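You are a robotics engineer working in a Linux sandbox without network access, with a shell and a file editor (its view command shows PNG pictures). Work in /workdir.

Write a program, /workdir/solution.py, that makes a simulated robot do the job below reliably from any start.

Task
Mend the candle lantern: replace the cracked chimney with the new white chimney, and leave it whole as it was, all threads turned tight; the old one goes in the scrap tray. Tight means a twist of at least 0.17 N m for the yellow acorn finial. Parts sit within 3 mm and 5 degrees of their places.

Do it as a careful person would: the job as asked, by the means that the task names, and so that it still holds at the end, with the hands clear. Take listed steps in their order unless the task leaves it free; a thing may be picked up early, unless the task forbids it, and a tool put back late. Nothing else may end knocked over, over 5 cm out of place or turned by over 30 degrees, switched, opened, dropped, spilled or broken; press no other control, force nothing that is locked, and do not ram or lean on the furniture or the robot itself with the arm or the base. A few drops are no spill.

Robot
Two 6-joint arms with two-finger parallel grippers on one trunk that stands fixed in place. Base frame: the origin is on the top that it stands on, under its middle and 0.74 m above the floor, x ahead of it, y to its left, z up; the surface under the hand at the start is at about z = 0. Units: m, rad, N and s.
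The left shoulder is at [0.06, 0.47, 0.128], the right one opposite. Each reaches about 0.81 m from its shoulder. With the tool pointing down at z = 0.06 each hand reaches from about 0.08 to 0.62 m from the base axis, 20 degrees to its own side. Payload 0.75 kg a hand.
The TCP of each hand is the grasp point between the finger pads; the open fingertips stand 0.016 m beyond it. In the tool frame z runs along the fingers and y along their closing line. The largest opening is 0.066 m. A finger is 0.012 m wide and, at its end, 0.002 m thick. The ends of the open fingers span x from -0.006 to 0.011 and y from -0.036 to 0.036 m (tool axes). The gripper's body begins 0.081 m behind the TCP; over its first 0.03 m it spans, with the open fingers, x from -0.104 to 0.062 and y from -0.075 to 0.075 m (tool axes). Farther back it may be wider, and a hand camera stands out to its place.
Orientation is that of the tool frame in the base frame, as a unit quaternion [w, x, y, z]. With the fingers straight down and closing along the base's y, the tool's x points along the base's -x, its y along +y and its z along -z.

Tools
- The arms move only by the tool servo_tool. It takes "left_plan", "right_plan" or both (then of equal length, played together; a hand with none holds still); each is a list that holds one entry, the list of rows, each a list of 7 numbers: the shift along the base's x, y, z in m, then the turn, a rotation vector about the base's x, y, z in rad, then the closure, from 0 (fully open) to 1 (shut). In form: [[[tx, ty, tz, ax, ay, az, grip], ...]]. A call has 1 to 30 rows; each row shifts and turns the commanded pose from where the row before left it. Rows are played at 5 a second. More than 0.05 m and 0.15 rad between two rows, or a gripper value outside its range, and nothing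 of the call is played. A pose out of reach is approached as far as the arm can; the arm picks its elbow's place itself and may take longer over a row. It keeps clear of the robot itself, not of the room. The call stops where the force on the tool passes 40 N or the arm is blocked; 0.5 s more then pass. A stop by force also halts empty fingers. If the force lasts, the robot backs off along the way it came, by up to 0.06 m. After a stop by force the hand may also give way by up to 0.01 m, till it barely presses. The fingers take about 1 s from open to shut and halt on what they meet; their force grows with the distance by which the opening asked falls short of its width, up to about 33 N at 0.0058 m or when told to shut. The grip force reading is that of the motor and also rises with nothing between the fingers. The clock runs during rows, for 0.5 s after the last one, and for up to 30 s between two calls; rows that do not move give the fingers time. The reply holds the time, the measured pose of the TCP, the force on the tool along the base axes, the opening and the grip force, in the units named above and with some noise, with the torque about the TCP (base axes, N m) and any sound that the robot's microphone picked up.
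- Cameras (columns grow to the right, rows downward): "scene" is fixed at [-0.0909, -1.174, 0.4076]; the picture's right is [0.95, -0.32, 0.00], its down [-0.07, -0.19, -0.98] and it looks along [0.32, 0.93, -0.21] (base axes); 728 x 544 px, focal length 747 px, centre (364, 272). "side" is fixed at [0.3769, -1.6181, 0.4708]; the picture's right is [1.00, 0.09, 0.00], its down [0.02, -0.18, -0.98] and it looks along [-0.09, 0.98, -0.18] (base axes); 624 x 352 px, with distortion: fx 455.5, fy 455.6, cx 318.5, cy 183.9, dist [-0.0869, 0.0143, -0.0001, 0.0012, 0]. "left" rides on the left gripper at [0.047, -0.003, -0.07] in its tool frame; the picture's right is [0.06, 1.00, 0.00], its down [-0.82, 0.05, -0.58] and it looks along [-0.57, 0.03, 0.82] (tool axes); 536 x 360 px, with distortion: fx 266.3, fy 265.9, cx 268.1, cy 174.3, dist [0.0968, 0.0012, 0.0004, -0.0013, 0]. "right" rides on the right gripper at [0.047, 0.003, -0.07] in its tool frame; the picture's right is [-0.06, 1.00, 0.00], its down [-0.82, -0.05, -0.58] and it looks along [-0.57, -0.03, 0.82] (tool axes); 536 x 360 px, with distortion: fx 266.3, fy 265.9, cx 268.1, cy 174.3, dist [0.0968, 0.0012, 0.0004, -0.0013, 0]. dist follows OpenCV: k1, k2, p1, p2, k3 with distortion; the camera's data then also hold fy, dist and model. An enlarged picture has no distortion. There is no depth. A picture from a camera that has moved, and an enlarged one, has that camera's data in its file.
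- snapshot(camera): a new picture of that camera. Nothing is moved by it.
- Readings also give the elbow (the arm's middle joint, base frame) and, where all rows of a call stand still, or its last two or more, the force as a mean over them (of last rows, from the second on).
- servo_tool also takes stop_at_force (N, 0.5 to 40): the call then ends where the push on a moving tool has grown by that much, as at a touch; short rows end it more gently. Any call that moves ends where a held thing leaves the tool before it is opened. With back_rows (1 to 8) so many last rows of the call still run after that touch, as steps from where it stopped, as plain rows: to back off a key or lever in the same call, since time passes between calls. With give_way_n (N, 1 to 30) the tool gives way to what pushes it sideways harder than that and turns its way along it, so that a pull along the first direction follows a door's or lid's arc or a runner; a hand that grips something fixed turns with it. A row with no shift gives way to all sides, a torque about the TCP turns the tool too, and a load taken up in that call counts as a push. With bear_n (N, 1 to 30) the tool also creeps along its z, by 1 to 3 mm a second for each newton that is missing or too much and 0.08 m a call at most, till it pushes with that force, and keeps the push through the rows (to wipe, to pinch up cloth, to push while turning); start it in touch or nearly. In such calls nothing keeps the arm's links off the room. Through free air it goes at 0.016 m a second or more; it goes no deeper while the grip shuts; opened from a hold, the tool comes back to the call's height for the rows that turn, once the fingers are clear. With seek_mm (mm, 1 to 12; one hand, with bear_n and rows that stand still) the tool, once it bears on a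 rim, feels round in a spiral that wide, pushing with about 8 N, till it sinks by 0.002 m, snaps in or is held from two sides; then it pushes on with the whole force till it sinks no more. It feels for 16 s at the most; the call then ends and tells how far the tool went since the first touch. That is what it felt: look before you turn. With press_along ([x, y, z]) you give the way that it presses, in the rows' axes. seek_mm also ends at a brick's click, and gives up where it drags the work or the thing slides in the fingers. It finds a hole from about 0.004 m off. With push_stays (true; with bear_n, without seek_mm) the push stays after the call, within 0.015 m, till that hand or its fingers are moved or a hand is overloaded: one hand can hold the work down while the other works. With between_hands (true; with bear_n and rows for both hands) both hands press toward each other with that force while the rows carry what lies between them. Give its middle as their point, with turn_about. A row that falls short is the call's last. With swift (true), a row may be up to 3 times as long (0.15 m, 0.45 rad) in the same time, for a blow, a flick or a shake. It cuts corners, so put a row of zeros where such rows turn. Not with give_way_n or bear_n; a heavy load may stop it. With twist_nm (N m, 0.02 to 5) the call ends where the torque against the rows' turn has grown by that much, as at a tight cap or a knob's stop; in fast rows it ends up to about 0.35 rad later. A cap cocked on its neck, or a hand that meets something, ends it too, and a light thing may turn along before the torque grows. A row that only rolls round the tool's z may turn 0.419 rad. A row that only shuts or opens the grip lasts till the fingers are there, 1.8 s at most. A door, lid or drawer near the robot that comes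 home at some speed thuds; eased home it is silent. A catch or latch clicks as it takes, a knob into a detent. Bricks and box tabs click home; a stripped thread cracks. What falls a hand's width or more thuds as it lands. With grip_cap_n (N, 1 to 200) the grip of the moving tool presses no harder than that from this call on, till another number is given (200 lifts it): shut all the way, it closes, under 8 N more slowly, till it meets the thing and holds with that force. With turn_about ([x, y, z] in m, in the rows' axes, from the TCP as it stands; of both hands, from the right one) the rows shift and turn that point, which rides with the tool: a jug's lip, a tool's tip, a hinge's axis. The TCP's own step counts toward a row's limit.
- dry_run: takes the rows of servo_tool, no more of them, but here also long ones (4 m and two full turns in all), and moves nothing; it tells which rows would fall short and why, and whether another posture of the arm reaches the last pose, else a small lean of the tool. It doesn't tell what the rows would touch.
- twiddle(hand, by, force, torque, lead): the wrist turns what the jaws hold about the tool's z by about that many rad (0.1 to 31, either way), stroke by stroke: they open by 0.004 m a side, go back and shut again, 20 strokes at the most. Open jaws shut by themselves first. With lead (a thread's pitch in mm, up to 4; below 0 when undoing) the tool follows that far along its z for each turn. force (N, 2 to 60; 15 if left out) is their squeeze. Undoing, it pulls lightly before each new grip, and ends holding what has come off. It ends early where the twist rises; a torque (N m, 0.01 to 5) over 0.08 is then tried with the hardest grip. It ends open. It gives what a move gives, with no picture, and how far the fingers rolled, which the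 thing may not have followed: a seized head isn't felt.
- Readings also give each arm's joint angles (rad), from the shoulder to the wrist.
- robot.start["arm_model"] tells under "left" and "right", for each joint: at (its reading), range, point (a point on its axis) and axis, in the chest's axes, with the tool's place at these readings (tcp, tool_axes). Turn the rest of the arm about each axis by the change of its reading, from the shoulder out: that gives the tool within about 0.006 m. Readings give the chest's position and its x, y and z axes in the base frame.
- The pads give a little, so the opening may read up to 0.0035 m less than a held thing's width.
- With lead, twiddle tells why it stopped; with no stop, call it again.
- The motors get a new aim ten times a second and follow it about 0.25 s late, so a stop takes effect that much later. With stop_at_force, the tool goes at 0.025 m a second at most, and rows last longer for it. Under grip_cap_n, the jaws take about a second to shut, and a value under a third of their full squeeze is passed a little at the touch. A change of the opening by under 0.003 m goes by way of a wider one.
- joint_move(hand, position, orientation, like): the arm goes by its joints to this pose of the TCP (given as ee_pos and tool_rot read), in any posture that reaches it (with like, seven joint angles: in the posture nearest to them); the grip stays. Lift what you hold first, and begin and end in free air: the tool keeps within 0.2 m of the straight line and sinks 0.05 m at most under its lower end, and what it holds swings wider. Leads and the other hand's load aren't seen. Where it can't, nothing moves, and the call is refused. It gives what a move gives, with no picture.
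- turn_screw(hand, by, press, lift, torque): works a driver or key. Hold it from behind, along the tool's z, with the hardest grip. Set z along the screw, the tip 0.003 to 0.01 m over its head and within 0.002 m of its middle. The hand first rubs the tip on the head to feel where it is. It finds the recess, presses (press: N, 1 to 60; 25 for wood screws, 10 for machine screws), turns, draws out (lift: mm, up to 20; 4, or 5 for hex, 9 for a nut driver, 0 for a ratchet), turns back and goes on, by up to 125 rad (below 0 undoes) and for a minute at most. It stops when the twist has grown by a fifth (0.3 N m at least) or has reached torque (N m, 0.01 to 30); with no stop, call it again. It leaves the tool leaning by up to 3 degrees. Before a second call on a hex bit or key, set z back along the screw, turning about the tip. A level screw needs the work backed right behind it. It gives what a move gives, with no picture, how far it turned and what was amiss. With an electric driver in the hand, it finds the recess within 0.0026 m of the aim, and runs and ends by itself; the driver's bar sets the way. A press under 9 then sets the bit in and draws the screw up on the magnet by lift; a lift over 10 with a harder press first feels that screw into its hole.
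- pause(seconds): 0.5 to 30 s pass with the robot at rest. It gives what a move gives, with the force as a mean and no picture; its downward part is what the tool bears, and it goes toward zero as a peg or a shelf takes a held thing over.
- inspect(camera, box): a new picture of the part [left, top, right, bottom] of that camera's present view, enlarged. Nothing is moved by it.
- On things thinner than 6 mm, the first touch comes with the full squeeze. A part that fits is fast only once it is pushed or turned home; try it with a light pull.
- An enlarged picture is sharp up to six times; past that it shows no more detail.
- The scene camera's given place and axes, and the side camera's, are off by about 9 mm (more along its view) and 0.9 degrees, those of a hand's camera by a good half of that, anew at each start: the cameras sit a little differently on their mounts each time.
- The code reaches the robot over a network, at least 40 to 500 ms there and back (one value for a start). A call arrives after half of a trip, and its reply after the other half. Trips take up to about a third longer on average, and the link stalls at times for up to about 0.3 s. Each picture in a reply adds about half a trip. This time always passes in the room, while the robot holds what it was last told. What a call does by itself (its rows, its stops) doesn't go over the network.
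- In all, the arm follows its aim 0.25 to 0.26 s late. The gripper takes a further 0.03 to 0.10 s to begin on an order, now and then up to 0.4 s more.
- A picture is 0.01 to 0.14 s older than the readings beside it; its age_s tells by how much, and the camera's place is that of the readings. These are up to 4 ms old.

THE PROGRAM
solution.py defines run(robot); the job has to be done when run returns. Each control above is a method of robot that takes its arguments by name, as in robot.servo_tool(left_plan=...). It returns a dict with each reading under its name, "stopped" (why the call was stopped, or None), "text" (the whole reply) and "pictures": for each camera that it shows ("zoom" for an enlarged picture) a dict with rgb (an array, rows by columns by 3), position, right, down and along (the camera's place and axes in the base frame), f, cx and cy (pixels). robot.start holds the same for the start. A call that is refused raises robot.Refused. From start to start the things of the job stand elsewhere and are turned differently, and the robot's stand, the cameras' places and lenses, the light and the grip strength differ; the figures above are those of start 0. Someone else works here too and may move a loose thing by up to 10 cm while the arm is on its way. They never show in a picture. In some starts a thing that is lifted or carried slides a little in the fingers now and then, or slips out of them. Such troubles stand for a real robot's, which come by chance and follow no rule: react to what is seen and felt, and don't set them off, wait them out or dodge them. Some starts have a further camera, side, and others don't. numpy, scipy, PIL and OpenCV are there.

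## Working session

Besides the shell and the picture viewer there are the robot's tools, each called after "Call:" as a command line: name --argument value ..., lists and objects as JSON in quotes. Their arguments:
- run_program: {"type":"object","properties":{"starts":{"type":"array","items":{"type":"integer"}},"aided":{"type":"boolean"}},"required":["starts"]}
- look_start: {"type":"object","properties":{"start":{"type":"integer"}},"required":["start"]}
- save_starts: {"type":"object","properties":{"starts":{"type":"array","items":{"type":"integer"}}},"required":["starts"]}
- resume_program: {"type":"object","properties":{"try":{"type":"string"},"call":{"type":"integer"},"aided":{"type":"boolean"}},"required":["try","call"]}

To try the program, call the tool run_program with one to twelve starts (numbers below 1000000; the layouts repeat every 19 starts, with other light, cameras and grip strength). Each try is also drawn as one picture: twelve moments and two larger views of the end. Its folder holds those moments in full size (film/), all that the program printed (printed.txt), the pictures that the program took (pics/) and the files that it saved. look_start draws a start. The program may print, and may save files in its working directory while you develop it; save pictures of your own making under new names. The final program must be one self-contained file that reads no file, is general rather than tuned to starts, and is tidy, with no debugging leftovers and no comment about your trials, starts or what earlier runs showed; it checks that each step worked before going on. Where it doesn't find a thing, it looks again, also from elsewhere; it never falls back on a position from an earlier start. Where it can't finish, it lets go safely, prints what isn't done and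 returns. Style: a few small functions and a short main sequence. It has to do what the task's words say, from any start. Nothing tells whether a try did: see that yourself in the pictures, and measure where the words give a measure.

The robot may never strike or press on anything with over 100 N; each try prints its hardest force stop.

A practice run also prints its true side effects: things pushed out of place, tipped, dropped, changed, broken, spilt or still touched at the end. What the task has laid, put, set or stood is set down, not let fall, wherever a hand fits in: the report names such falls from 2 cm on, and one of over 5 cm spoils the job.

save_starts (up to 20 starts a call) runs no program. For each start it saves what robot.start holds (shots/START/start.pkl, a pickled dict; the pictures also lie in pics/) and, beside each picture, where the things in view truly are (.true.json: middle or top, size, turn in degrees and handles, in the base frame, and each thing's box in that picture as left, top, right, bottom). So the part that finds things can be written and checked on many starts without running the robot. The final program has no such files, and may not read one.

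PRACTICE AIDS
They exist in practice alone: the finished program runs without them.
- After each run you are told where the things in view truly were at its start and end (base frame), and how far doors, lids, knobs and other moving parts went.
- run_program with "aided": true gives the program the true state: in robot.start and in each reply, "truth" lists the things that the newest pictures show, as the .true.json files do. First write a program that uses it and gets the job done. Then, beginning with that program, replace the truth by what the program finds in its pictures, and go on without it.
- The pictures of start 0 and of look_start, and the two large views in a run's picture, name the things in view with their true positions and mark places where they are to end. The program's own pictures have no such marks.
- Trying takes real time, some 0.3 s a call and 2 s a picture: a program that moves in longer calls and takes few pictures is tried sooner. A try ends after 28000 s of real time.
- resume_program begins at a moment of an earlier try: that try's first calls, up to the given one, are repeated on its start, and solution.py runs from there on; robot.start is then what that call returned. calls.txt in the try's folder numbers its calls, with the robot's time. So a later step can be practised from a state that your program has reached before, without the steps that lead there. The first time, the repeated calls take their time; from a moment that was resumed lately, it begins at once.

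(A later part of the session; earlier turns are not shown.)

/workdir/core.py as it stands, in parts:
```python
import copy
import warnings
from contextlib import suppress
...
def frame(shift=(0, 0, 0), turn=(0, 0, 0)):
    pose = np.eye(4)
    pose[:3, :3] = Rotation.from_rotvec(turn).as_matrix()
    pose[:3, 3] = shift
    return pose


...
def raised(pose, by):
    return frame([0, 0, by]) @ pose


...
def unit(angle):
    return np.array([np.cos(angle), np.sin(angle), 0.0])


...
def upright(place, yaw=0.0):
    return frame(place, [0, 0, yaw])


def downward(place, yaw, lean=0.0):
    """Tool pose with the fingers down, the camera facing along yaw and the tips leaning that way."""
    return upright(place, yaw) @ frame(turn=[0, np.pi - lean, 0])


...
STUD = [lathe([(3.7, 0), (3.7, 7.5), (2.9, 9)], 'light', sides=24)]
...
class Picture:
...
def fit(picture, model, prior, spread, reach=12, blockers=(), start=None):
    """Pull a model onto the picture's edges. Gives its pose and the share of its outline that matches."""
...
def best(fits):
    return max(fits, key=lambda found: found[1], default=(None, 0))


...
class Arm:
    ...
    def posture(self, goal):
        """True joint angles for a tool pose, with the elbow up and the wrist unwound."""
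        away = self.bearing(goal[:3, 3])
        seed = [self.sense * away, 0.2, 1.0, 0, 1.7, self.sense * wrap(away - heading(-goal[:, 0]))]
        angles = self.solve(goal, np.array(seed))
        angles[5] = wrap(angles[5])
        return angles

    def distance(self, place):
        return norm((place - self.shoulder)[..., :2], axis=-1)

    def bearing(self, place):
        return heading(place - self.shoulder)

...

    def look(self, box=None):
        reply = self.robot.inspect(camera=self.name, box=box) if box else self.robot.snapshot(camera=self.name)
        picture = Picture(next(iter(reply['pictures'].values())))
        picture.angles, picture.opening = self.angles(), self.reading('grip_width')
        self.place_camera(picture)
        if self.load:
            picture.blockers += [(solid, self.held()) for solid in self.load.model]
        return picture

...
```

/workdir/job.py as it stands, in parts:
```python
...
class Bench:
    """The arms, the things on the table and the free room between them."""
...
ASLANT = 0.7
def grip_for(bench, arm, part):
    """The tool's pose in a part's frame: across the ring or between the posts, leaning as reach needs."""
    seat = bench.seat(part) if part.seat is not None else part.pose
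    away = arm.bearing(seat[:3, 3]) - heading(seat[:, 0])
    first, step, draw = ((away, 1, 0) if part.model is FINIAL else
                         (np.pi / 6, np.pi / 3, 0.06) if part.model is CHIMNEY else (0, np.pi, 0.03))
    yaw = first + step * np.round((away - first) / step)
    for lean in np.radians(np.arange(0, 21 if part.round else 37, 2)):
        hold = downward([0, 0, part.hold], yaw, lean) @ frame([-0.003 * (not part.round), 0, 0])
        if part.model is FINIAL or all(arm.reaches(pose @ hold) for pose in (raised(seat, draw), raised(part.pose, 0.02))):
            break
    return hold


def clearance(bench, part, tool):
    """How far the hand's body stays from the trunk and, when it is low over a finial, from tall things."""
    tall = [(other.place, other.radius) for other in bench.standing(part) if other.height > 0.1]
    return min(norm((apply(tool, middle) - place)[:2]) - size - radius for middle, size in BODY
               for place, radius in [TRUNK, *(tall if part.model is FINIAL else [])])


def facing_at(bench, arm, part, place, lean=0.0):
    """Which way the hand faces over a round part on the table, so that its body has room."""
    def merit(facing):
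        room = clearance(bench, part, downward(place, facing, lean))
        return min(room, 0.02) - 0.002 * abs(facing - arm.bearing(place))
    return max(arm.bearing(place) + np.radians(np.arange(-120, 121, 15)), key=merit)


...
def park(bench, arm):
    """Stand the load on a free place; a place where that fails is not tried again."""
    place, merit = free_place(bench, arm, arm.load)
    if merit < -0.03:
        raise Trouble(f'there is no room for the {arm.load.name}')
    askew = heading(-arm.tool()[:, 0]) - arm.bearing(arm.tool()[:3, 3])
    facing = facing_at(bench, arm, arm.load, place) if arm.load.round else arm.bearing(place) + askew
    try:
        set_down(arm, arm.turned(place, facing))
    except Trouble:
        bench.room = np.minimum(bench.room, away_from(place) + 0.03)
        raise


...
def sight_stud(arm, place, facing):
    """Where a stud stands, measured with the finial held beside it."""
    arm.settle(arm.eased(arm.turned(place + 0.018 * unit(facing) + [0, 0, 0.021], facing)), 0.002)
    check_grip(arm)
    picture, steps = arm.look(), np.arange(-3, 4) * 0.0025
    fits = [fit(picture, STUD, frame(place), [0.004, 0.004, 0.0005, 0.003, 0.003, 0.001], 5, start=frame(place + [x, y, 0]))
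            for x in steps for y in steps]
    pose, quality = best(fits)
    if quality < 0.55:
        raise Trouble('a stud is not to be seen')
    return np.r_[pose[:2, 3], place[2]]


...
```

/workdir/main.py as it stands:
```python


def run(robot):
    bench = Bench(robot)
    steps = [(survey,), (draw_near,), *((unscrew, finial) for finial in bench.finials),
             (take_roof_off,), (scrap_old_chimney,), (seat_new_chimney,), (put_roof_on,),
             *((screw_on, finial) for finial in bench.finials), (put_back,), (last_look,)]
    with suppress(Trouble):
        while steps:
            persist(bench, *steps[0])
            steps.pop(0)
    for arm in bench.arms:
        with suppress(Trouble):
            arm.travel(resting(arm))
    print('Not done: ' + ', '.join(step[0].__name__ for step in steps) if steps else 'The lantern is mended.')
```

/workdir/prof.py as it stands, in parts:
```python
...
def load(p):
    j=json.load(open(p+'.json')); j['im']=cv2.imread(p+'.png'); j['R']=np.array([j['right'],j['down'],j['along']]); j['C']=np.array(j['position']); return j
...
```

```bash
cd /workdir; grep -B4 "out of reach, app" runs/049_start86/log.txt | sed 's/servo //; s/^ *//; s/, approached as far as the arm can//' | cut -c1-260; grep -n "> draw_out\|> fetch\|> park" runs/049_start86/log.txt | cut -c1-80
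```

```text
[335] l t=723.8  p [0.1213, 0.0449, 0.0426] q [2.281, 0.014, -0.447] F [0.6, 0.8, 0.3] Tz 0.01 w 0.0233 32.8  
settle False 3 [  3.8   0.8  -0.1   2.5 -15.5  11.8]
[336] l t=728.1  p [0.1204, 0.0452, 0.0409] q [2.281, 0.012, -0.49] F [1.0, -0.1, 0.4] Tz -0.01 w 0.0233 32.6  
[337] l t=733.9  p [0.1169, 0.0455, 0.0337] q [2.283, 0.003, -0.564] F [1.1, 1.3, 2.0] Tz -0.01 w 0.0233 32.9  
[338] l t=734.9  p [0.1205, 0.0465, 0.0336] q [2.283, 0.003, -0.585] F [-0.2, 0.7, 0.7] Tz -0.07 w 0.0233 32.9 STOP out of reach: row 1 (row 1: the arm can't take that pose from this posture; short by 0.004 m and 0.017 rad)
--
[348] l t=764.3  p [0.129, -0.0291, 0.0438] q [1.897, 0.496, 1.466] F [-0.3, -1.3, 2.6] Tz 0.18 w 0.0233 33.5  
settle True 1 [-0.5 -0.  -0.7  1.5 -6.3 -2.7]
[349] l t=765.9  p [0.1286, -0.0291, 0.0401] q [1.897, 0.494, 1.477] F [-0.2, -0.2, 2.5] Tz 0.15 w 0.0233 32.8  
[350] l t=767.4  p [0.1284, -0.0293, 0.0396] q [1.899, 0.492, 1.482] F [-0.6, -0.2, 2.4] Tz 0.22 w 0.0233 33.5  
[351] l t=768.6  p [0.1288, -0.029, 0.0393] q [1.899, 0.492, 1.48] F [-0.2, -0.1, 1.9] Tz 0.16 w 0.0233 33.0 STOP out of reach: row 2 (row 2: the arm would meet the robot's body; short by 0.005 m and 0.0 rad)
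--
support 10.7 z 0.1
< lower 0.0001
[592] r t=1311.9  p [0.3257, -0.4282, 0.0256] q [2.866, -0.222, 0.007] F [2.7, -0.7, -5.1] Tz 0.07 w 0.0236 33.3  
[593] r t=1313.0  p [0.3257, -0.4269, 0.0257] q [2.866, -0.22, 0.037] F [3.1, 1.1, -3.0] Tz -0.03 w 0.0356 0.1  
[594] r t=1314.8  p [0.3266, -0.4297, 0.0548] q [2.829, -0.031, -0.063] F [0.1, 0.3, -5.0] Tz 0.05 w 0.0356 0.0 STOP out of reach: row 5 (row 5: the arm can't take that pose from this posture; short by 0.003 m and 0.0 rad)
--
support 11.3 z 0.1
< lower 0.0001
[716] r t=1577.9  p [0.3221, -0.4571, 0.0282] q [2.894, -0.232, 0.051] F [-1.4, 0.4, 2.4] Tz -0.07 w 0.0235 32.9  
[717] r t=1579.0  p [0.3242, -0.4582, 0.0298] q [2.894, -0.244, 0.03] F [2.1, -0.4, 1.7] Tz 0.04 w 0.0362 0.1  
[718] r t=1581.3  p [0.3246, -0.4617, 0.0652] q [2.848, -0.009, -0.058] F [0.4, -0.3, -5.9] Tz 0.02 w 0.0362 0.1 STOP out of reach: row 7 (row 7: the arm can't take that pose from this posture; short by 0.007 m and 0.0 rad)
324:  > park  left t=242.4 n=125
430:  > draw_out  left finial t=362.6 n=184
459:    > park  left t=400.2 n=201
531:> park  left t=477.5 n=237
635:  > draw_out  left finial t=589.9 n=293
660:    > park  left t=620.7 n=306
720:  > park  left t=749.8 n=343
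749:  > park  left t=781.3 n=356
791:  > draw_out  left finial t=831.4 n=378
826:> park  left t=862.1 n=394
930:  > draw_out  left finial t=983.8 n=451
956:    > park  left t=1018.8 n=465
1029:> park  left t=1098.0 n=503
1137:  > draw_out  right finial t=1241.4 n=564
1162:    > park  right t=1273.8 n=577
1214:  > draw_out  right finial t=1333.9 n=603
1245:  > draw_out  right finial t=1353.0 n=613
1277:> park  right t=1379.2 n=626
1386:  > draw_out  right finial t=1510.3 n=687
1414:    > park  right t=1549.3 n=703
1463:  > draw_out  right finial t=1597.6 n=726
1496:> park  right t=1624.5 n=740
1597:  > draw_out  right white chimney t=1727.8 n=793
1621:    > park  right t=1753.6 n=805
1689:> park  right t=1812.9 n=837
```

```bash
cd /workdir && cat > t58.py <<'E'
import pickle,glob
exec(open('core.py').read()); exec(open('job.py').read())
np.set_printoptions(precision=2,suppress=True,linewidth=200)
class R: start=pickle.load(open(sorted(glob.glob('shots/*/start.pkl'))[0],'rb'))
b=Bench(R); arm=b.arms[0]; print(arm.limits.T)
for lean in (0,0.5,0.7):
  for d in (0.27,0.35,0.43,0.51):
    p=arm.shoulder*[1,1,0]+d*unit(-1.2); line=''
    for turn in (0,15,30,45,60,90,120):
        q=[arm.posture(downward(p+[0,0,z],-1.2+np.radians(turn),lean))[3:5] for z in (0.023,0.265)]
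        line+=' | %5.2f %5.2f /%5.2f %4.2f'%(*q[0],*q[1])
        if lean==0: break
    print(lean,d,line)
E
python3 t58.py
```

```text
[[-3.05 -1.82  0.32 -3.05 -1.83 -3.03]
 [ 3.05  1.22  3.11  3.05  2.16  3.03]]
0 0.27  | -0.00  0.81 /-0.00 1.68
0 0.35  | -0.00  0.89 /-0.00 1.69
0 0.43  | -0.00  1.02 /-0.00 1.78
0 0.51  | -0.00  1.21 / 0.00 2.12
0.5 0.27  | -0.00  0.17 /-0.00 1.18 | -0.76  0.28 /-0.20 1.21 | -0.88  0.45 /-0.35 1.30 | -0.84  0.61 /-0.45 1.41 | -0.76  0.75 /-0.49 1.53 | -0.57  0.99 /-0.48 1.75 | -0.38  1.18 /-0.37 1.94
0.5 0.35  | -0.00  0.20 /-0.00 1.10 | -0.64  0.29 /-0.19 1.14 | -0.80  0.45 /-0.33 1.22 | -0.79  0.61 /-0.43 1.34 | -0.73  0.77 /-0.48 1.47 | -0.56  1.05 /-0.49 1.74 | -0.38  1.28 /-0.40 1.98
0.5 0.43  | -0.00  0.29 /-0.00 1.10 | -0.47  0.36 /-0.17 1.13 | -0.66  0.50 /-0.32 1.22 | -0.69  0.67 /-0.42 1.34 | -0.66  0.84 /-0.48 1.49 | -0.54  1.15 /-0.50 1.80 | -0.38  1.43 /-0.45 2.12
0.5 0.51  | -0.00  0.43 /-0.00 1.17 | -0.33  0.48 /-0.16 1.20 | -0.52  0.61 /-0.30 1.29 | -0.59  0.77 /-0.40 1.43 | -0.59  0.95 /-0.47 1.59 | -0.51  1.31 /-0.58 2.11 | -0.39  1.66 /-0.47 2.33
0.7 0.27  |  0.00 -0.16 /-0.00 0.96 | -1.89  0.32 /-0.36 1.04 | -1.47  0.54 /-0.58 1.20 | -1.21  0.71 /-0.67 1.37 | -1.01  0.87 /-0.70 1.53 | -0.70  1.12 /-0.64 1.81 | -0.45  1.34 /-0.50 2.04
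0.7 0.35  |  0.00 -0.13 /-0.00 0.85 | -1.86  0.27 /-0.33 0.92 | -1.45  0.48 /-0.55 1.07 | -1.20  0.67 /-0.66 1.25 | -1.01  0.85 /-0.70 1.43 | -0.71  1.18 /-0.66 1.78 | -0.48  1.45 /-0.55 2.08
0.7 0.43  |  0.01 -0.03 /-0.00 0.82 | -1.52  0.24 /-0.31 0.88 | -1.28  0.46 /-0.52 1.02 | -1.10  0.68 /-0.64 1.21 | -0.95  0.88 /-0.69 1.41 | -0.70  1.26 /-0.69 1.82 | -0.49  1.60 /-0.64 2.23
0.7 0.51  | -0.00  0.10 /-0.00 0.86 | -1.01  0.26 /-0.28 0.91 | -1.04  0.49 /-0.49 1.05 | -0.96  0.72 /-0.61 1.25 | -0.87  0.95 /-0.67 1.47 | -0.69  1.40 /-0.76 2.01 | -0.53  1.86 /-0.66 2.39
```

```bash
cd /workdir && python3 - <<'E'
s=open('job.py').read()
def rep(a,b):
    global s
    assert s.count(a)==1,(s.count(a),a)
    s=s.replace(a,b)
rep('''    """Which way the hand faces over a round part on the table, so that its body has room."""
    def merit(facing):
        room = clearance(bench, part, downward(place, facing, lean))
        return min(room, 0.02) - 0.002 * abs(facing - arm.bearing(place))
''','''    """Which way the hand faces over a round part on the table, so that it has room and the wrist stays bent."""
    def merit(facing):
        tool = downward(place + [0, 0, part.hold], facing, lean)
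        room, bend = clearance(bench, part, tool), arm.posture(tool)[4]
        return min(room, 0.02) + 0.05 * min(bend, 0.7) - 0.002 * abs(facing - arm.bearing(place))
''')
rep('''    facing = facing_at(bench, arm, arm.load, place) if arm.load.round else arm.bearing(place) + askew
''','''    lean = np.arctan2(norm(arm.grip[2, :2]), -arm.grip[2, 2])
    facing = facing_at(bench, arm, arm.load, place, lean) if arm.load.round else arm.bearing(place) + askew
''')
open('job.py','w').write(s)
E
cat > t59.py <<'E'
import pickle,glob
exec(open('core.py').read()); exec(open('job.py').read())
np.set_printoptions(precision=3,suppress=True,linewidth=200)
class R: start=pickle.load(open(sorted(glob.glob('shots/*/start.pkl'))[0],'rb'))
b=Bench(R); L=np.array([0.319,0.033,0]); b.lantern.pose=upright(L); f=b.finials[0]
for p in (np.array([0.01,0.079,0]),L+0.125*unit(2.4),L+0.125*unit(2.1),L+0.135*unit(3.3),np.array([0.085,-0.01,0]),L+0.13*unit(-1.2),np.array([0.12,0.045,0]),np.array([0.13,-0.03,0]),np.array([0.32,-0.43,0]),np.array([0.03,0.176,0]),L+0.187*unit(2.1),L+0.165*unit(2.1)):
    arm=min(b.arms,key=lambda a:a.distance(p)); out=[]
    for lean in (0,ASLANT):
        fa=facing_at(b,arm,f,p,lean); t=downward(p+[0,0,.021],fa,lean); out+=['| turn %4.0f gap %6.3f q'%(np.degrees(fa-arm.bearing(p)),clearance(b,f,t)),arm.posture(t)[3:]]
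    print(p,arm.name[0],*out)
E
python3 t59.py
```

```text
[0.01  0.079 0.   ] l | turn  -30 gap -0.040 q [-0.001  0.953 -0.524] | turn   45 gap  0.007 q [-1.159  0.667  2.02 ]
[0.227 0.117 0.   ] l | turn  -15 gap -0.037 q [-0.     0.947 -0.262] | turn   60 gap  0.012 q [-0.987  0.858  2.098]
[0.256 0.141 0.   ] l | turn  -45 gap -0.037 q [-0.001  0.935 -0.785] | turn  -45 gap  0.009 q [ 1.173  0.666 -2.05 ]
[0.186 0.012 0.   ] l | turn    0 gap -0.027 q [-0.     1.113 -0.001] | turn  120 gap  0.022 q [-0.507  1.717  2.35 ]
[ 0.085 -0.01   0.   ] r | turn    0 gap -0.034 q [-0.     1.08  -0.001] | turn   60 gap  0.015 q [ 0.922  0.899 -1.938]
[ 0.366 -0.088  0.   ] r | turn    0 gap -0.032 q [-0.     1.147 -0.001] | turn   45 gap  0.017 q [ 1.003  0.703 -1.759]
[0.12  0.045 0.   ] l | turn    0 gap  0.008 q [-0.     1.015 -0.001] | turn  -45 gap  0.012 q [ 1.108  0.673 -1.929]
[ 0.13 -0.03  0.  ] r | turn    0 gap  0.013 q [-0.     1.048 -0.001] | turn   45 gap  0.028 q [ 1.081  0.679 -1.884]
[ 0.32 -0.43  0.  ] r | turn    0 gap  0.301 q [-0.     0.8   -0.001] | turn  -45 gap  0.268 q [-1.212  0.717  2.296]
[0.03  0.176 0.   ] l | turn    0 gap  0.031 q [-0.     0.825 -0.001] | turn   45 gap  0.101 q [-1.228  0.692  2.241]
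[0.225 0.194 0.   ] l | turn  -45 gap  0.025 q [-0.001  0.852 -0.785] | turn  -60 gap  0.060 q [ 1.02   0.848 -2.245]
[0.236 0.175 0.   ] l | turn  -45 gap  0.003 q [-0.001  0.878 -0.785] | turn  -60 gap  0.039 q [ 1.014  0.848 -2.2  ]
```

```bash
cd /workdir && python3 - <<'E'
s=open('core.py').read()
def rep(a,b):
    global s
    assert s.count(a)==1,(s.count(a),a)
    s=s.replace(a,b)
rep('''import copy
''','''"""Mend the candle lantern: take off the finials and the roof, change the chimney and screw it all together.

Things are found by fitting their outlines to the hand cameras' pictures. The same fits, on the
lantern, calibrate the soft arms, so that a finial can be stood on its stud to within a millimetre.
"""
import copy
''')
rep('''    def look(self, box=None):
        reply = self.robot.inspect(camera=self.name, box=box) if box else self.robot.snapshot(camera=self.name)
        picture = Picture(next(iter(reply['pictures'].values())))
''','''    def look(self):
        picture = Picture(self.robot.snapshot(camera=self.name)['pictures'][self.name])
''')
open('core.py','w').write(s)
s=open('main.py').read()
rep('''    print('Not done: ' + ', '.join(step[0].__name__ for step in steps) if steps else 'The lantern is mended.')''',
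'''    undone = ', '.join(step[0].__name__.replace('_', ' ') for step in steps)
    print(f'Not done: {undone}.' if steps else 'The lantern is mended.')''')
open('main.py','w').write(s)
E
cat core.py job.py main.py > solution.py; python3 - <<'E'
import ast,re
s=open('/workdir/solution.py').read(); t=ast.parse(s)
names=set()
for n in ast.walk(t):
    if isinstance(n,(ast.FunctionDef,ast.ClassDef)): names.add(n.name)
    if isinstance(n,ast.Name) and isinstance(n.ctx,ast.Store): names.add(n.id)
    if isinstance(n,ast.alias): names.add(n.asname or n.name)
    if isinstance(n,ast.Attribute) and isinstance(n.ctx,ast.Store): names.add(n.attr)
    if isinstance(n,ast.arg): names.add(n.arg)
print([n for n in names if len(re.findall(r'\b%s\b'%n,s))<2])
print([(i+1,len(l)) for i,l in enumerate(s.split('\n')) if len(l)>120])
E
grep -n "pictures" runs/049_start86/calls.txt | head -2; ls runs/049_start86/pics | head -3
```

```text
[]
[(919, 123), (1189, 124)]
000_left.json
000_left.png
000_right.json
```

```bash
cd /workdir && python3 - <<'E'
s=open('job.py').read()
def rep(a,b):
    global s
    assert s.count(a)==1,(s.count(a),a)
    s=s.replace(a,b)
rep('''    yaw = first + step * np.round((away - first) / step)
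''','''    yaw, poses = first + step * np.round((away - first) / step), [raised(seat, draw), raised(part.pose, 0.02)]
''')
rep("for pose in (raised(seat, draw), raised(part.pose, 0.02))):","for pose in poses):")
rep('''    picture, steps = arm.look(), np.arange(-3, 4) * 0.0025
    fits = [fit(picture, STUD, frame(place), [0.004, 0.004, 0.0005, 0.003, 0.003, 0.001], 5, start=frame(place + [x, y, 0]))
            for x in steps for y in steps]
    pose, quality = best(fits)
''','''    picture, steps, spread = arm.look(), np.arange(-3, 4) * 0.0025, [0.004, 0.004, 0.0005, 0.003, 0.003, 0.001]
    pose, quality = best(fit(picture, STUD, frame(place), spread, 5, start=frame(place + [x, y, 0]))
                         for x in steps for y in steps)
''')
open('job.py','w').write(s)
E
cat core.py job.py main.py > solution.py; python3 -c "exec(open('/workdir/solution.py').read()); print('ok')"; cp solution.py final_A.py; cp job.py job_v9.py; cp core.py core_v9.py
```

```text
ok
```

Call:
run_program --starts '[95,96,97,98,99,100,101,102,103,104]' --aided false

```text
start 95: the program ran to its end; ended at 2095 s after 1423 calls; force stops 0; side effects: none; picture: runs/050_start95/film.png
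truly, at the start (base frame, m): black candle lantern middle [0.345, 0.047, 0.084], turned -99.0 degrees; white chimney middle [0.312, -0.142, 0.062], turned -135.0 degrees; round lantern roof middle [0.345, 0.047, 0.189], turned -99.0 degrees; yellow acorn finial middle [0.406, 0.037, 0.175], turned -99.0 degrees; yellow acorn finial middle [0.323, 0.105, 0.175], turned -99.0 degrees; yellow acorn finial middle [0.306, -0.001, 0.175], turned -99.0 degrees; cracked chimney middle [0.345, 0.047, 0.086], turned -99.0 degrees; scrap tray top [0.275, -0.29, 0.004], turned -90.0 degrees; wooden crow middle [0.3, 0.224, 0.041], turned -90.0 degrees; black sheep head middle [0.21, 0.242, 0.041], turned -90.0 degrees; scrap tray middle [0.275, -0.29, 0.015], turned -90.0 degrees; leaflet middle [0.583, -0.06, 0.133], turned -90.0 degrees; red drilled plinth middle [0.285, 0.4, 0.02], turned -90.0 degrees
truly, at the end (base frame, m): black candle lantern middle [0.345, 0.046, 0.084], turned -99.0 degrees; white chimney middle [0.346, 0.045, 0.086], turned -127.0 degrees; round lantern roof middle [0.345, 0.046, 0.189], turned -99.0 degrees; yellow acorn finial middle [0.407, 0.037, 0.175], turned 44.0 degrees; yellow acorn finial middle [0.323, 0.104, 0.175], turned 51.0 degrees; yellow acorn finial middle [0.306, -0.002, 0.175], turned 45.0 degrees; cracked chimney middle [0.275, -0.288, 0.066], turned -110.0 degrees; scrap tray top [0.275, -0.29, 0.004], turned -90.0 degrees; red drilled plinth middle [0.285, 0.4, 0.02], turned -90.0 degrees; woolly sheep body middle [0.355, 0.595, 0.03], turned -90.0 degrees; finished sample sheep middle [0.515, 0.42, 0.097], turned -102.0 degrees; scrap tray middle [0.275, -0.29, 0.015], turned -90.0 degrees; black sheep head middle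 [0.21, 0.242, 0.041], turned -90.0 degrees
The lantern is mended.

start 96: the program ran to its end; ended at 1957 s after 1262 calls; force stops 0; side effects: none; picture: runs/050_start96/film.png
truly, at the start (base frame, m): black candle lantern middle [0.337, 0.063, 0.084], turned -99.0 degrees; white chimney middle [0.144, 0.006, 0.062], turned 163.0 degrees; round lantern roof middle [0.337, 0.063, 0.189], turned -99.0 degrees; yellow acorn finial middle [0.398, 0.053, 0.175], turned -99.0 degrees; yellow acorn finial middle [0.315, 0.121, 0.175], turned -99.0 degrees; yellow acorn finial middle [0.297, 0.015, 0.175], turned -99.0 degrees; cracked chimney middle [0.337, 0.063, 0.086], turned -99.0 degrees; scrap tray top [0.275, -0.29, 0.004], turned -90.0 degrees; wooden crow middle [0.3, 0.224, 0.041], turned -90.0 degrees; black sheep head middle [0.21, 0.242, 0.041], turned -90.0 degrees; scrap tray middle [0.275, -0.29, 0.015], turned -90.0 degrees; leaflet middle [0.555, -0.051, 0.133], turned -87.0 degrees; red drilled plinth middle [0.285, 0.4, 0.02], turned -90.0 degrees
truly, at the end (base frame, m): black candle lantern middle [0.337, 0.062, 0.084], turned -99.0 degrees; white chimney middle [0.337, 0.061, 0.086], turned -175.0 degrees; round lantern roof middle [0.337, 0.062, 0.189], turned -99.0 degrees; yellow acorn finial middle [0.398, 0.052, 0.175], turned 45.0 degrees; yellow acorn finial middle [0.315, 0.12, 0.175], turned 51.0 degrees; yellow acorn finial middle [0.298, 0.014, 0.175], turned 42.0 degrees; cracked chimney middle [0.274, -0.288, 0.066], turned -109.0 degrees; scrap tray top [0.275, -0.29, 0.004], turned -90.0 degrees; black dowel leg middle [0.251, 0.564, 0.048], turned -90.0 degrees; red drilled plinth middle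 [0.285, 0.4, 0.02], turned -90.0 degrees; finished sample sheep middle [0.515, 0.42, 0.097], turned -102.0 degrees; scrap tray middle [0.275, -0.29, 0.015], turned -90.0 degrees; wooden crow middle [0.3, 0.224, 0.041], turned -90.0 degrees; black sheep head middle [0.21, 0.242, 0.041], turned -90.0 degrees
The lantern is mended.

start 97: the program ran to its end; ended at 2012 s after 1252 calls; force stops 0; side effects: none; picture: runs/050_start97/film.png
truly, at the start (base frame, m): black candle lantern middle [0.234, -0.001, 0.084], turned -72.0 degrees; white chimney middle [0.386, 0.05, 0.062], turned 11.0 degrees; round lantern roof middle [0.234, -0.001, 0.189], turned -72.0 degrees; yellow acorn finial middle [0.293, 0.019, 0.175], turned -72.0 degrees; yellow acorn finial middle [0.188, 0.041, 0.175], turned -72.0 degrees; yellow acorn finial middle [0.221, -0.061, 0.175], turned -72.0 degrees; cracked chimney middle [0.234, -0.001, 0.086], turned -72.0 degrees; scrap tray top [0.325, -0.34, 0.004], turned -90.0 degrees; black sheep head middle [0.26, 0.192, 0.041], turned -90.0 degrees; wooden crow middle [0.35, 0.174, 0.041], turned -90.0 degrees; scrap tray middle [0.325, -0.34, 0.015], turned -90.0 degrees; leaflet middle [0.601, -0.105, 0.133], turned -94.0 degrees; red drilled plinth middle [0.335, 0.35, 0.02], turned -90.0 degrees
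truly, at the end (base frame, m): black candle lantern middle [0.236, 0.011, 0.084], turned -85.0 degrees; white chimney middle [0.237, 0.011, 0.086], turned -18.0 degrees; round lantern roof middle [0.237, 0.011, 0.189], turned -86.0 degrees; yellow acorn finial middle [0.298, 0.016, 0.175], turned 58.0 degrees; yellow acorn finial middle [0.201, 0.062, 0.175], turned 54.0 degrees; yellow acorn finial middle [0.21, -0.045, 0.175], turned 54.0 degrees; cracked chimney middle [0.324, -0.34, 0.066], turned -123.0 degrees; scrap tray top [0.325, -0.34, 0.004], turned -90.0 degrees; black dowel leg middle [0.301, 0.514, 0.048], turned -90.0 degrees; black dowel leg middle [0.249, 0.514, 0.048], turned -90.0 degrees; red drilled plinth middle [0.335, 0.35, 0.02], turned -90.0 degrees; scrap tray middle [0.325, -0.34, 0.015], turned -90.0 degrees; finished sample sheep middle [0.565, 0.37, 0.097], turned -102.0 degrees; black sheep head middle [0.26, 0.192, 0.041], turned -90.0 degrees; wooden crow middle [0.35, 0.174, 0.041], turned -90.0 degrees
The lantern is mended.

start 98: the program ran to its end; ended at 2250 s after 1426 calls; force stops 0; side effects: none; picture: runs/050_start98/film.png
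truly, at the start (base frame, m): black candle lantern middle [0.224, 0.009, 0.084], turned -80.0 degrees; white chimney middle [0.38, 0.114, 0.062], turned 176.0 degrees; round lantern roof middle [0.224, 0.009, 0.189], turned -80.0 degrees; yellow acorn finial middle [0.285, 0.02, 0.175], turned -80.0 degrees; yellow acorn finial middle [0.184, 0.056, 0.175], turned -80.0 degrees; yellow acorn finial middle [0.203, -0.05, 0.175], turned -80.0 degrees; cracked chimney middle [0.224, 0.009, 0.086], turned -80.0 degrees; scrap tray top [0.325, -0.29, 0.004], turned -90.0 degrees; red drilled plinth middle [0.335, 0.4, 0.02], turned -90.0 degrees; woolly sheep body middle [0.405, 0.595, 0.03], turned -90.0 degrees; finished sample sheep middle [0.565, 0.42, 0.097], turned -102.0 degrees; scrap tray middle [0.325, -0.29, 0.015], turned -90.0 degrees; wooden crow middle [0.35, 0.224, 0.041], turned -90.0 degrees; black sheep head middle [0.26, 0.242, 0.041], turned -90.0 degrees; leaflet middle [0.591, 0.033, 0.133], turned -87.0 degrees
truly, at the end (base frame, m): black candle lantern middle [0.236, 0.011, 0.084], turned -97.0 degrees; white chimney middle [0.236, 0.01, 0.086], turned 140.0 degrees; round lantern roof middle [0.236, 0.01, 0.189], turned -97.0 degrees; yellow acorn finial middle [0.298, 0.003, 0.175], turned 53.0 degrees; yellow acorn finial middle [0.212, 0.068, 0.175], turned 53.0 degrees; yellow acorn finial middle [0.199, -0.039, 0.175], turned 46.0 degrees; cracked chimney middle [0.325, -0.291, 0.066], turned -116.0 degrees; scrap tray top [0.325, -0.29, 0.004], turned -90.0 degrees; red drilled plinth middle [0.335, 0.4, 0.02], turned -90.0 degrees; woolly sheep body middle [0.405, 0.595, 0.03], turned -90.0 degrees; scrap tray middle [0.325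, -0.29, 0.015], turned -90.0 degrees; black sheep head middle [0.26, 0.242, 0.041], turned -90.0 degrees; wooden crow middle [0.35, 0.224, 0.041], turned -90.0 degrees; finished sample sheep middle [0.565, 0.42, 0.097], turned -102.0 degrees
screw_on: the finial did not go on its stud
The lantern is mended.

start 99: the program ran to its end; ended at 1807 s after 1122 calls; force stops 0; side effects: none; picture: runs/050_start99/film.png
truly, at the start (base frame, m): black candle lantern middle [0.167, -0.039, 0.084], turned -75.0 degrees; white chimney middle [0.182, -0.23, 0.062], turned 163.0 degrees; round lantern roof middle [0.167, -0.039, 0.189], turned -75.0 degrees; yellow acorn finial middle [0.227, -0.023, 0.175], turned -75.0 degrees; yellow acorn finial middle [0.123, 0.005, 0.175], turned -75.0 degrees; yellow acorn finial middle [0.151, -0.099, 0.175], turned -75.0 degrees; cracked chimney middle [0.167, -0.039, 0.086], turned -75.0 degrees; scrap tray top [0.397, -0.143, 0.004], turned 7.0 degrees; black dowel leg middle [0.301, 0.514, 0.048], turned -90.0 degrees; woolly sheep body middle [0.405, 0.545, 0.03], turned -90.0 degrees; black dowel leg middle [0.301, 0.566, 0.048], turned -90.0 degrees; black dowel leg middle [0.249, 0.514, 0.048], turned -90.0 degrees; black dowel leg middle [0.249, 0.566, 0.048], turned -90.0 degrees; red drilled plinth middle [0.335, 0.35, 0.02], turned -90.0 degrees; finished sample sheep middle [0.565, 0.37, 0.097], turned -102.0 degrees; scrap tray middle [0.397, -0.143, 0.015], turned 7.0 degrees
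truly, at the end (base frame, m): black candle lantern middle [0.166, -0.045, 0.084], turned -82.0 degrees; white chimney middle [0.166, -0.045, 0.086], turned 166.0 degrees; round lantern roof middle [0.166, -0.044, 0.189], turned -82.0 degrees; yellow acorn finial middle [0.227, -0.036, 0.175], turned 42.0 degrees; yellow acorn finial middle [0.128, 0.004, 0.175], turned 64.0 degrees; yellow acorn finial middle [0.143, -0.102, 0.175], turned 59.0 degrees; cracked chimney middle [0.398, -0.141, 0.066], turned -106.0 degrees; scrap tray top [0.397, -0.143, 0.004], turned 7.0 degrees; black dowel leg middle [0.301, 0.514, 0.048], turned -90.0 degrees; black dowel leg middle [0.249, 0.514, 0.048], turned -90.0 degrees; black dowel leg middle [0.301, 0.566, 0.048], turned -90.0 degrees; black dowel leg middle [0.249, 0.566, 0.048], turned -90.0 degrees; woolly sheep body middle [0.405, 0.545, 0.03], turned -90.0 degrees; red drilled plinth middle [0.335, 0.35, 0.02], turned -90.0 degrees; finished sample sheep middle [0.565, 0.37, 0.097], turned -102.0 degrees; black sheep head middle [0.26, 0.192, 0.041], turned -90.0 degrees
The lantern is mended.

start 100: the program ran to its end; ended at 1830 s after 1152 calls; force stops 0; side effects: none; picture: runs/050_start100/film.png
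truly, at the start (base frame, m): black candle lantern middle [0.189, 0.057, 0.084], turned -96.0 degrees; white chimney middle [0.365, 0.063, 0.062], turned -2.0 degrees; round lantern roof middle [0.189, 0.057, 0.189], turned -96.0 degrees; yellow acorn finial middle [0.25, 0.051, 0.175], turned -96.0 degrees; yellow acorn finial middle [0.163, 0.114, 0.175], turned -96.0 degrees; yellow acorn finial middle [0.152, 0.007, 0.175], turned -96.0 degrees; cracked chimney middle [0.189, 0.057, 0.086], turned -96.0 degrees; scrap tray top [0.279, -0.189, 0.004], turned -19.0 degrees; wooden crow middle [0.3, 0.224, 0.041], turned -90.0 degrees; black sheep head middle [0.21, 0.242, 0.041], turned -90.0 degrees; scrap tray middle [0.279, -0.189, 0.015], turned -19.0 degrees; leaflet middle [0.563, -0.01, 0.133], turned -86.0 degrees; red drilled plinth middle [0.285, 0.4, 0.02], turned -90.0 degrees; finished sample sheep middle [0.515, 0.42, 0.097], turned -102.0 degrees
truly, at the end (base frame, m): black candle lantern middle [0.187, 0.072, 0.084], turned -105.0 degrees; white chimney middle [0.187, 0.071, 0.086], turned -39.0 degrees; round lantern roof middle [0.188, 0.071, 0.189], turned -106.0 degrees; yellow acorn finial middle [0.247, 0.055, 0.175], turned 24.0 degrees; yellow acorn finial middle [0.171, 0.131, 0.175], turned 26.0 degrees; yellow acorn finial middle [0.143, 0.028, 0.175], turned 35.0 degrees; cracked chimney middle [0.277, -0.187, 0.066], turned -98.0 degrees; scrap tray top [0.279, -0.189, 0.004], turned -19.0 degrees; black dowel leg middle [0.251, 0.564, 0.048], turned -90.0 degrees; red drilled plinth middle [0.285, 0.4, 0.02], turned -90.0 degrees; black dowel leg middle [0.199, 0.564, 0.048], turned -90.0 degrees; black dowel leg middle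 [0.251, 0.616, 0.048], turned -90.0 degrees; woolly sheep body middle [0.355, 0.595, 0.03], turned -90.0 degrees; black dowel leg middle [0.199, 0.616, 0.048], turned -90.0 degrees; finished sample sheep middle [0.515, 0.42, 0.097], turned -102.0 degrees; wooden crow middle [0.3, 0.224, 0.041], turned -90.0 degrees
screw_on: the finial did not go on its stud
The lantern is mended.

start 101: the program ran to its end; ended at 2161 s after 1327 calls; force stops 0; side effects: none; picture: runs/050_start101/film.png
truly, at the start (base frame, m): black candle lantern middle [0.182, -0.002, 0.084], turned -114.0 degrees; white chimney middle [0.362, 0.114, 0.062], turned -107.0 degrees; round lantern roof middle [0.182, -0.002, 0.189], turned -114.0 degrees; yellow acorn finial middle [0.238, -0.027, 0.175], turned -114.0 degrees; yellow acorn finial middle [0.175, 0.06, 0.175], turned -114.0 degrees; yellow acorn finial middle [0.132, -0.038, 0.175], turned -114.0 degrees; cracked chimney middle [0.182, -0.002, 0.086], turned -114.0 degrees; scrap tray top [0.26, -0.249, 0.004], turned -144.0 degrees; wooden crow middle [0.3, 0.224, 0.041], turned -90.0 degrees; scrap tray middle [0.26, -0.249, 0.015], turned -144.0 degrees; black sheep head middle [0.21, 0.242, 0.041], turned -90.0 degrees; leaflet middle [0.532, -0.072, 0.133], turned -89.0 degrees; red drilled plinth middle [0.285, 0.4, 0.02], turned -90.0 degrees
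truly, at the end (base frame, m): black candle lantern middle [0.181, -0.011, 0.084], turned -116.0 degrees; white chimney middle [0.181, -0.01, 0.086], turned -141.0 degrees; round lantern roof middle [0.18, -0.011, 0.189], turned -116.0 degrees; yellow acorn finial middle [0.237, -0.038, 0.175], turned 12.0 degrees; yellow acorn finial middle [0.176, 0.051, 0.175], turned 21.0 degrees; yellow acorn finial middle [0.13, -0.046, 0.175], turned 32.0 degrees; cracked chimney middle [0.26, -0.248, 0.066], turned -162.0 degrees; scrap tray top [0.26, -0.249, 0.004], turned -144.0 degrees; black dowel leg middle [0.251, 0.564, 0.048], turned -90.0 degrees; black dowel leg middle [0.199, 0.564, 0.048], turned -90.0 degrees; red drilled plinth middle [0.285, 0.4, 0.02], turned -90.0 degrees; black dowel leg middle [0.251, 0.616, 0.048], turned -90.0 degrees; woolly sheep body middle [0.355, 0.595, 0.03], turned -90.0 degrees; black dowel leg middle [0.199, 0.616, 0.048], turned -90.0 degrees; finished sample sheep middle [0.515, 0.42, 0.097], turned -102.0 degrees; wooden crow middle [0.3, 0.224, 0.041], turned -90.0 degrees
put_roof_on: the roof is not where it was
The lantern is mended.

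start 102: the program ran to its end; ended at 1893 s after 1278 calls; force stops 0; side effects: none; picture: runs/050_start102/film.png
truly, at the start (base frame, m): black candle lantern middle [0.382, -0.128, 0.084], turned -108.0 degrees; white chimney middle [0.216, -0.233, 0.062], turned -7.0 degrees; round lantern roof middle [0.382, -0.128, 0.189], turned -108.0 degrees; yellow acorn finial middle [0.441, -0.147, 0.175], turned -108.0 degrees; yellow acorn finial middle [0.37, -0.067, 0.175], turned -108.0 degrees; yellow acorn finial middle [0.336, -0.169, 0.175], turned -108.0 degrees; cracked chimney middle [0.382, -0.128, 0.086], turned -108.0 degrees; scrap tray top [0.325, -0.39, 0.004], turned -90.0 degrees; black dowel leg middle [0.301, 0.464, 0.048], turned -90.0 degrees; woolly sheep body middle [0.405, 0.495, 0.03], turned -90.0 degrees; black dowel leg middle [0.301, 0.516, 0.048], turned -90.0 degrees; black dowel leg middle [0.249, 0.464, 0.048], turned -90.0 degrees; black dowel leg middle [0.249, 0.516, 0.048], turned -90.0 degrees; scrap tray middle [0.325, -0.39, 0.015], turned -90.0 degrees; finished sample sheep middle [0.565, 0.32, 0.097], turned -102.0 degrees; red drilled plinth middle [0.335, 0.3, 0.02], turned -90.0 degrees
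truly, at the end (base frame, m): black candle lantern middle [0.365, -0.13, 0.084], turned -111.0 degrees; white chimney middle [0.365, -0.13, 0.086], turned -24.0 degrees; round lantern roof middle [0.365, -0.13, 0.189], turned -111.0 degrees; yellow acorn finial middle [0.423, -0.152, 0.175], turned 19.0 degrees; yellow acorn finial middle [0.355, -0.069, 0.175], turned 31.0 degrees; yellow acorn finial middle [0.317, -0.17, 0.175], turned 29.0 degrees; cracked chimney middle [0.324, -0.39, 0.066], turned -133.0 degrees; scrap tray top [0.325, -0.39, 0.004], turned -90.0 degrees; black dowel leg middle [0.301, 0.464, 0.048], turned -90.0 degrees; black dowel leg middle [0.249, 0.464, 0.048], turned -90.0 degrees; black dowel leg middle [0.301, 0.516, 0.048], turned -90.0 degrees; black dowel leg middle [0.249, 0.516, 0.048], turned -90.0 degrees; woolly sheep body middle [0.405, 0.495, 0.03], turned -90.0 degrees; scrap tray middle [0.325, -0.39, 0.015], turned -90.0 degrees; red drilled plinth middle [0.335, 0.3, 0.02], turned -90.0 degrees; finished sample sheep middle [0.565, 0.32, 0.097], turned -102.0 degrees
The lantern is mended.

start 103: the program ran to its end; ended at 2202 s after 1369 calls; force stops 0; side effects: none; picture: runs/050_start103/film.png
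truly, at the start (base frame, m): black candle lantern middle [0.287, 0.051, 0.084], turned -91.0 degrees; white chimney middle [0.243, -0.145, 0.062], turned 176.0 degrees; round lantern roof middle [0.287, 0.051, 0.189], turned -91.0 degrees; yellow acorn finial middle [0.349, 0.05, 0.175], turned -91.0 degrees; yellow acorn finial middle [0.256, 0.105, 0.175], turned -91.0 degrees; yellow acorn finial middle [0.255, -0.003, 0.175], turned -91.0 degrees; cracked chimney middle [0.287, 0.051, 0.086], turned -91.0 degrees; scrap tray top [0.275, -0.29, 0.004], turned -90.0 degrees; wooden crow middle [0.3, 0.224, 0.041], turned -90.0 degrees; black sheep head middle [0.21, 0.242, 0.041], turned -90.0 degrees; scrap tray middle [0.275, -0.29, 0.015], turned -90.0 degrees; leaflet middle [0.546, -0.167, 0.133], turned -99.0 degrees; red drilled plinth middle [0.285, 0.4, 0.02], turned -90.0 degrees
truly, at the end (base frame, m): black candle lantern middle [0.29, 0.064, 0.084], turned -98.0 degrees; white chimney middle [0.29, 0.064, 0.086], turned 168.0 degrees; round lantern roof middle [0.29, 0.064, 0.189], turned -99.0 degrees; yellow acorn finial middle [0.352, 0.055, 0.175], turned -66.0 degrees; yellow acorn finial middle [0.267, 0.122, 0.175], turned 37.0 degrees; yellow acorn finial middle [0.252, 0.016, 0.175], turned 42.0 degrees; cracked chimney middle [0.275, -0.29, 0.066], turned -108.0 degrees; scrap tray top [0.275, -0.29, 0.004], turned -90.0 degrees; black dowel leg middle [0.251, 0.564, 0.048], turned -90.0 degrees; black dowel leg middle [0.199, 0.564, 0.048], turned -90.0 degrees; red drilled plinth middle [0.285, 0.4, 0.02], turned -90.0 degrees; black dowel leg middle [0.251, 0.616, 0.048], turned -90.0 degrees; woolly sheep body middle [0.355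, 0.595, 0.03], turned -90.0 degrees; black dowel leg middle [0.199, 0.616, 0.048], turned -90.0 degrees; finished sample sheep middle [0.515, 0.42, 0.097], turned -102.0 degrees; scrap tray middle [0.275, -0.29, 0.015], turned -90.0 degrees
screw_on: the finial is not where it was
The lantern is mended.

start 104: the program ran to its end; ended at 2318 s after 1445 calls; force stops 0; side effects: none; picture: runs/050_start104/film.png
truly, at the start (base frame, m): black candle lantern middle [0.266, 0.038, 0.084], turned -13.0 degrees; white chimney middle [0.337, -0.137, 0.062], turned 66.0 degrees; round lantern roof middle [0.266, 0.038, 0.189], turned -13.0 degrees; yellow acorn finial middle [0.28, 0.099, 0.175], turned -13.0 degrees; yellow acorn finial middle [0.206, 0.02, 0.175], turned -13.0 degrees; yellow acorn finial middle [0.311, -0.004, 0.175], turned -13.0 degrees; cracked chimney middle [0.266, 0.038, 0.086], turned -13.0 degrees; scrap tray top [0.275, -0.29, 0.004], turned -90.0 degrees; wooden crow middle [0.3, 0.224, 0.041], turned -90.0 degrees; black sheep head middle [0.21, 0.242, 0.041], turned -90.0 degrees; scrap tray middle [0.275, -0.29, 0.015], turned -90.0 degrees; leaflet middle [0.564, -0.136, 0.133], turned -86.0 degrees; red drilled plinth middle [0.285, 0.4, 0.02], turned -90.0 degrees
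truly, at the end (base frame, m): black candle lantern middle [0.268, 0.036, 0.084], turned -13.0 degrees; white chimney middle [0.267, 0.036, 0.086], turned 64.0 degrees; round lantern roof middle [0.267, 0.036, 0.189], turned -14.0 degrees; yellow acorn finial middle [0.282, 0.097, 0.175], turned 124.0 degrees; yellow acorn finial middle [0.208, 0.019, 0.175], turned 127.0 degrees; yellow acorn finial middle [0.313, -0.006, 0.175], turned 141.0 degrees; cracked chimney middle [0.274, -0.289, 0.066], turned -51.0 degrees; scrap tray top [0.275, -0.29, 0.004], turned -90.0 degrees; black dowel leg middle [0.251, 0.564, 0.048], turned -90.0 degrees; black dowel leg middle [0.199, 0.564, 0.048], turned -90.0 degrees; red drilled plinth middle [0.285, 0.4, 0.02], turned -90.0 degrees; black dowel leg middle [0.251, 0.616, 0.048], turned -90.0 degrees; woolly sheep body middle [0.355, 0.595, 0.03], turned -90.0 degrees; black dowel leg middle [0.199, 0.616, 0.048], turned -90.0 degrees; finished sample sheep middle [0.515, 0.42, 0.097], turned -102.0 degrees; scrap tray middle [0.275, -0.29, 0.015], turned -90.0 degrees
seat_new_chimney: the white chimney has slid in the fingers
screw_on: the finial is not where it was
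The lantern is mended.
```

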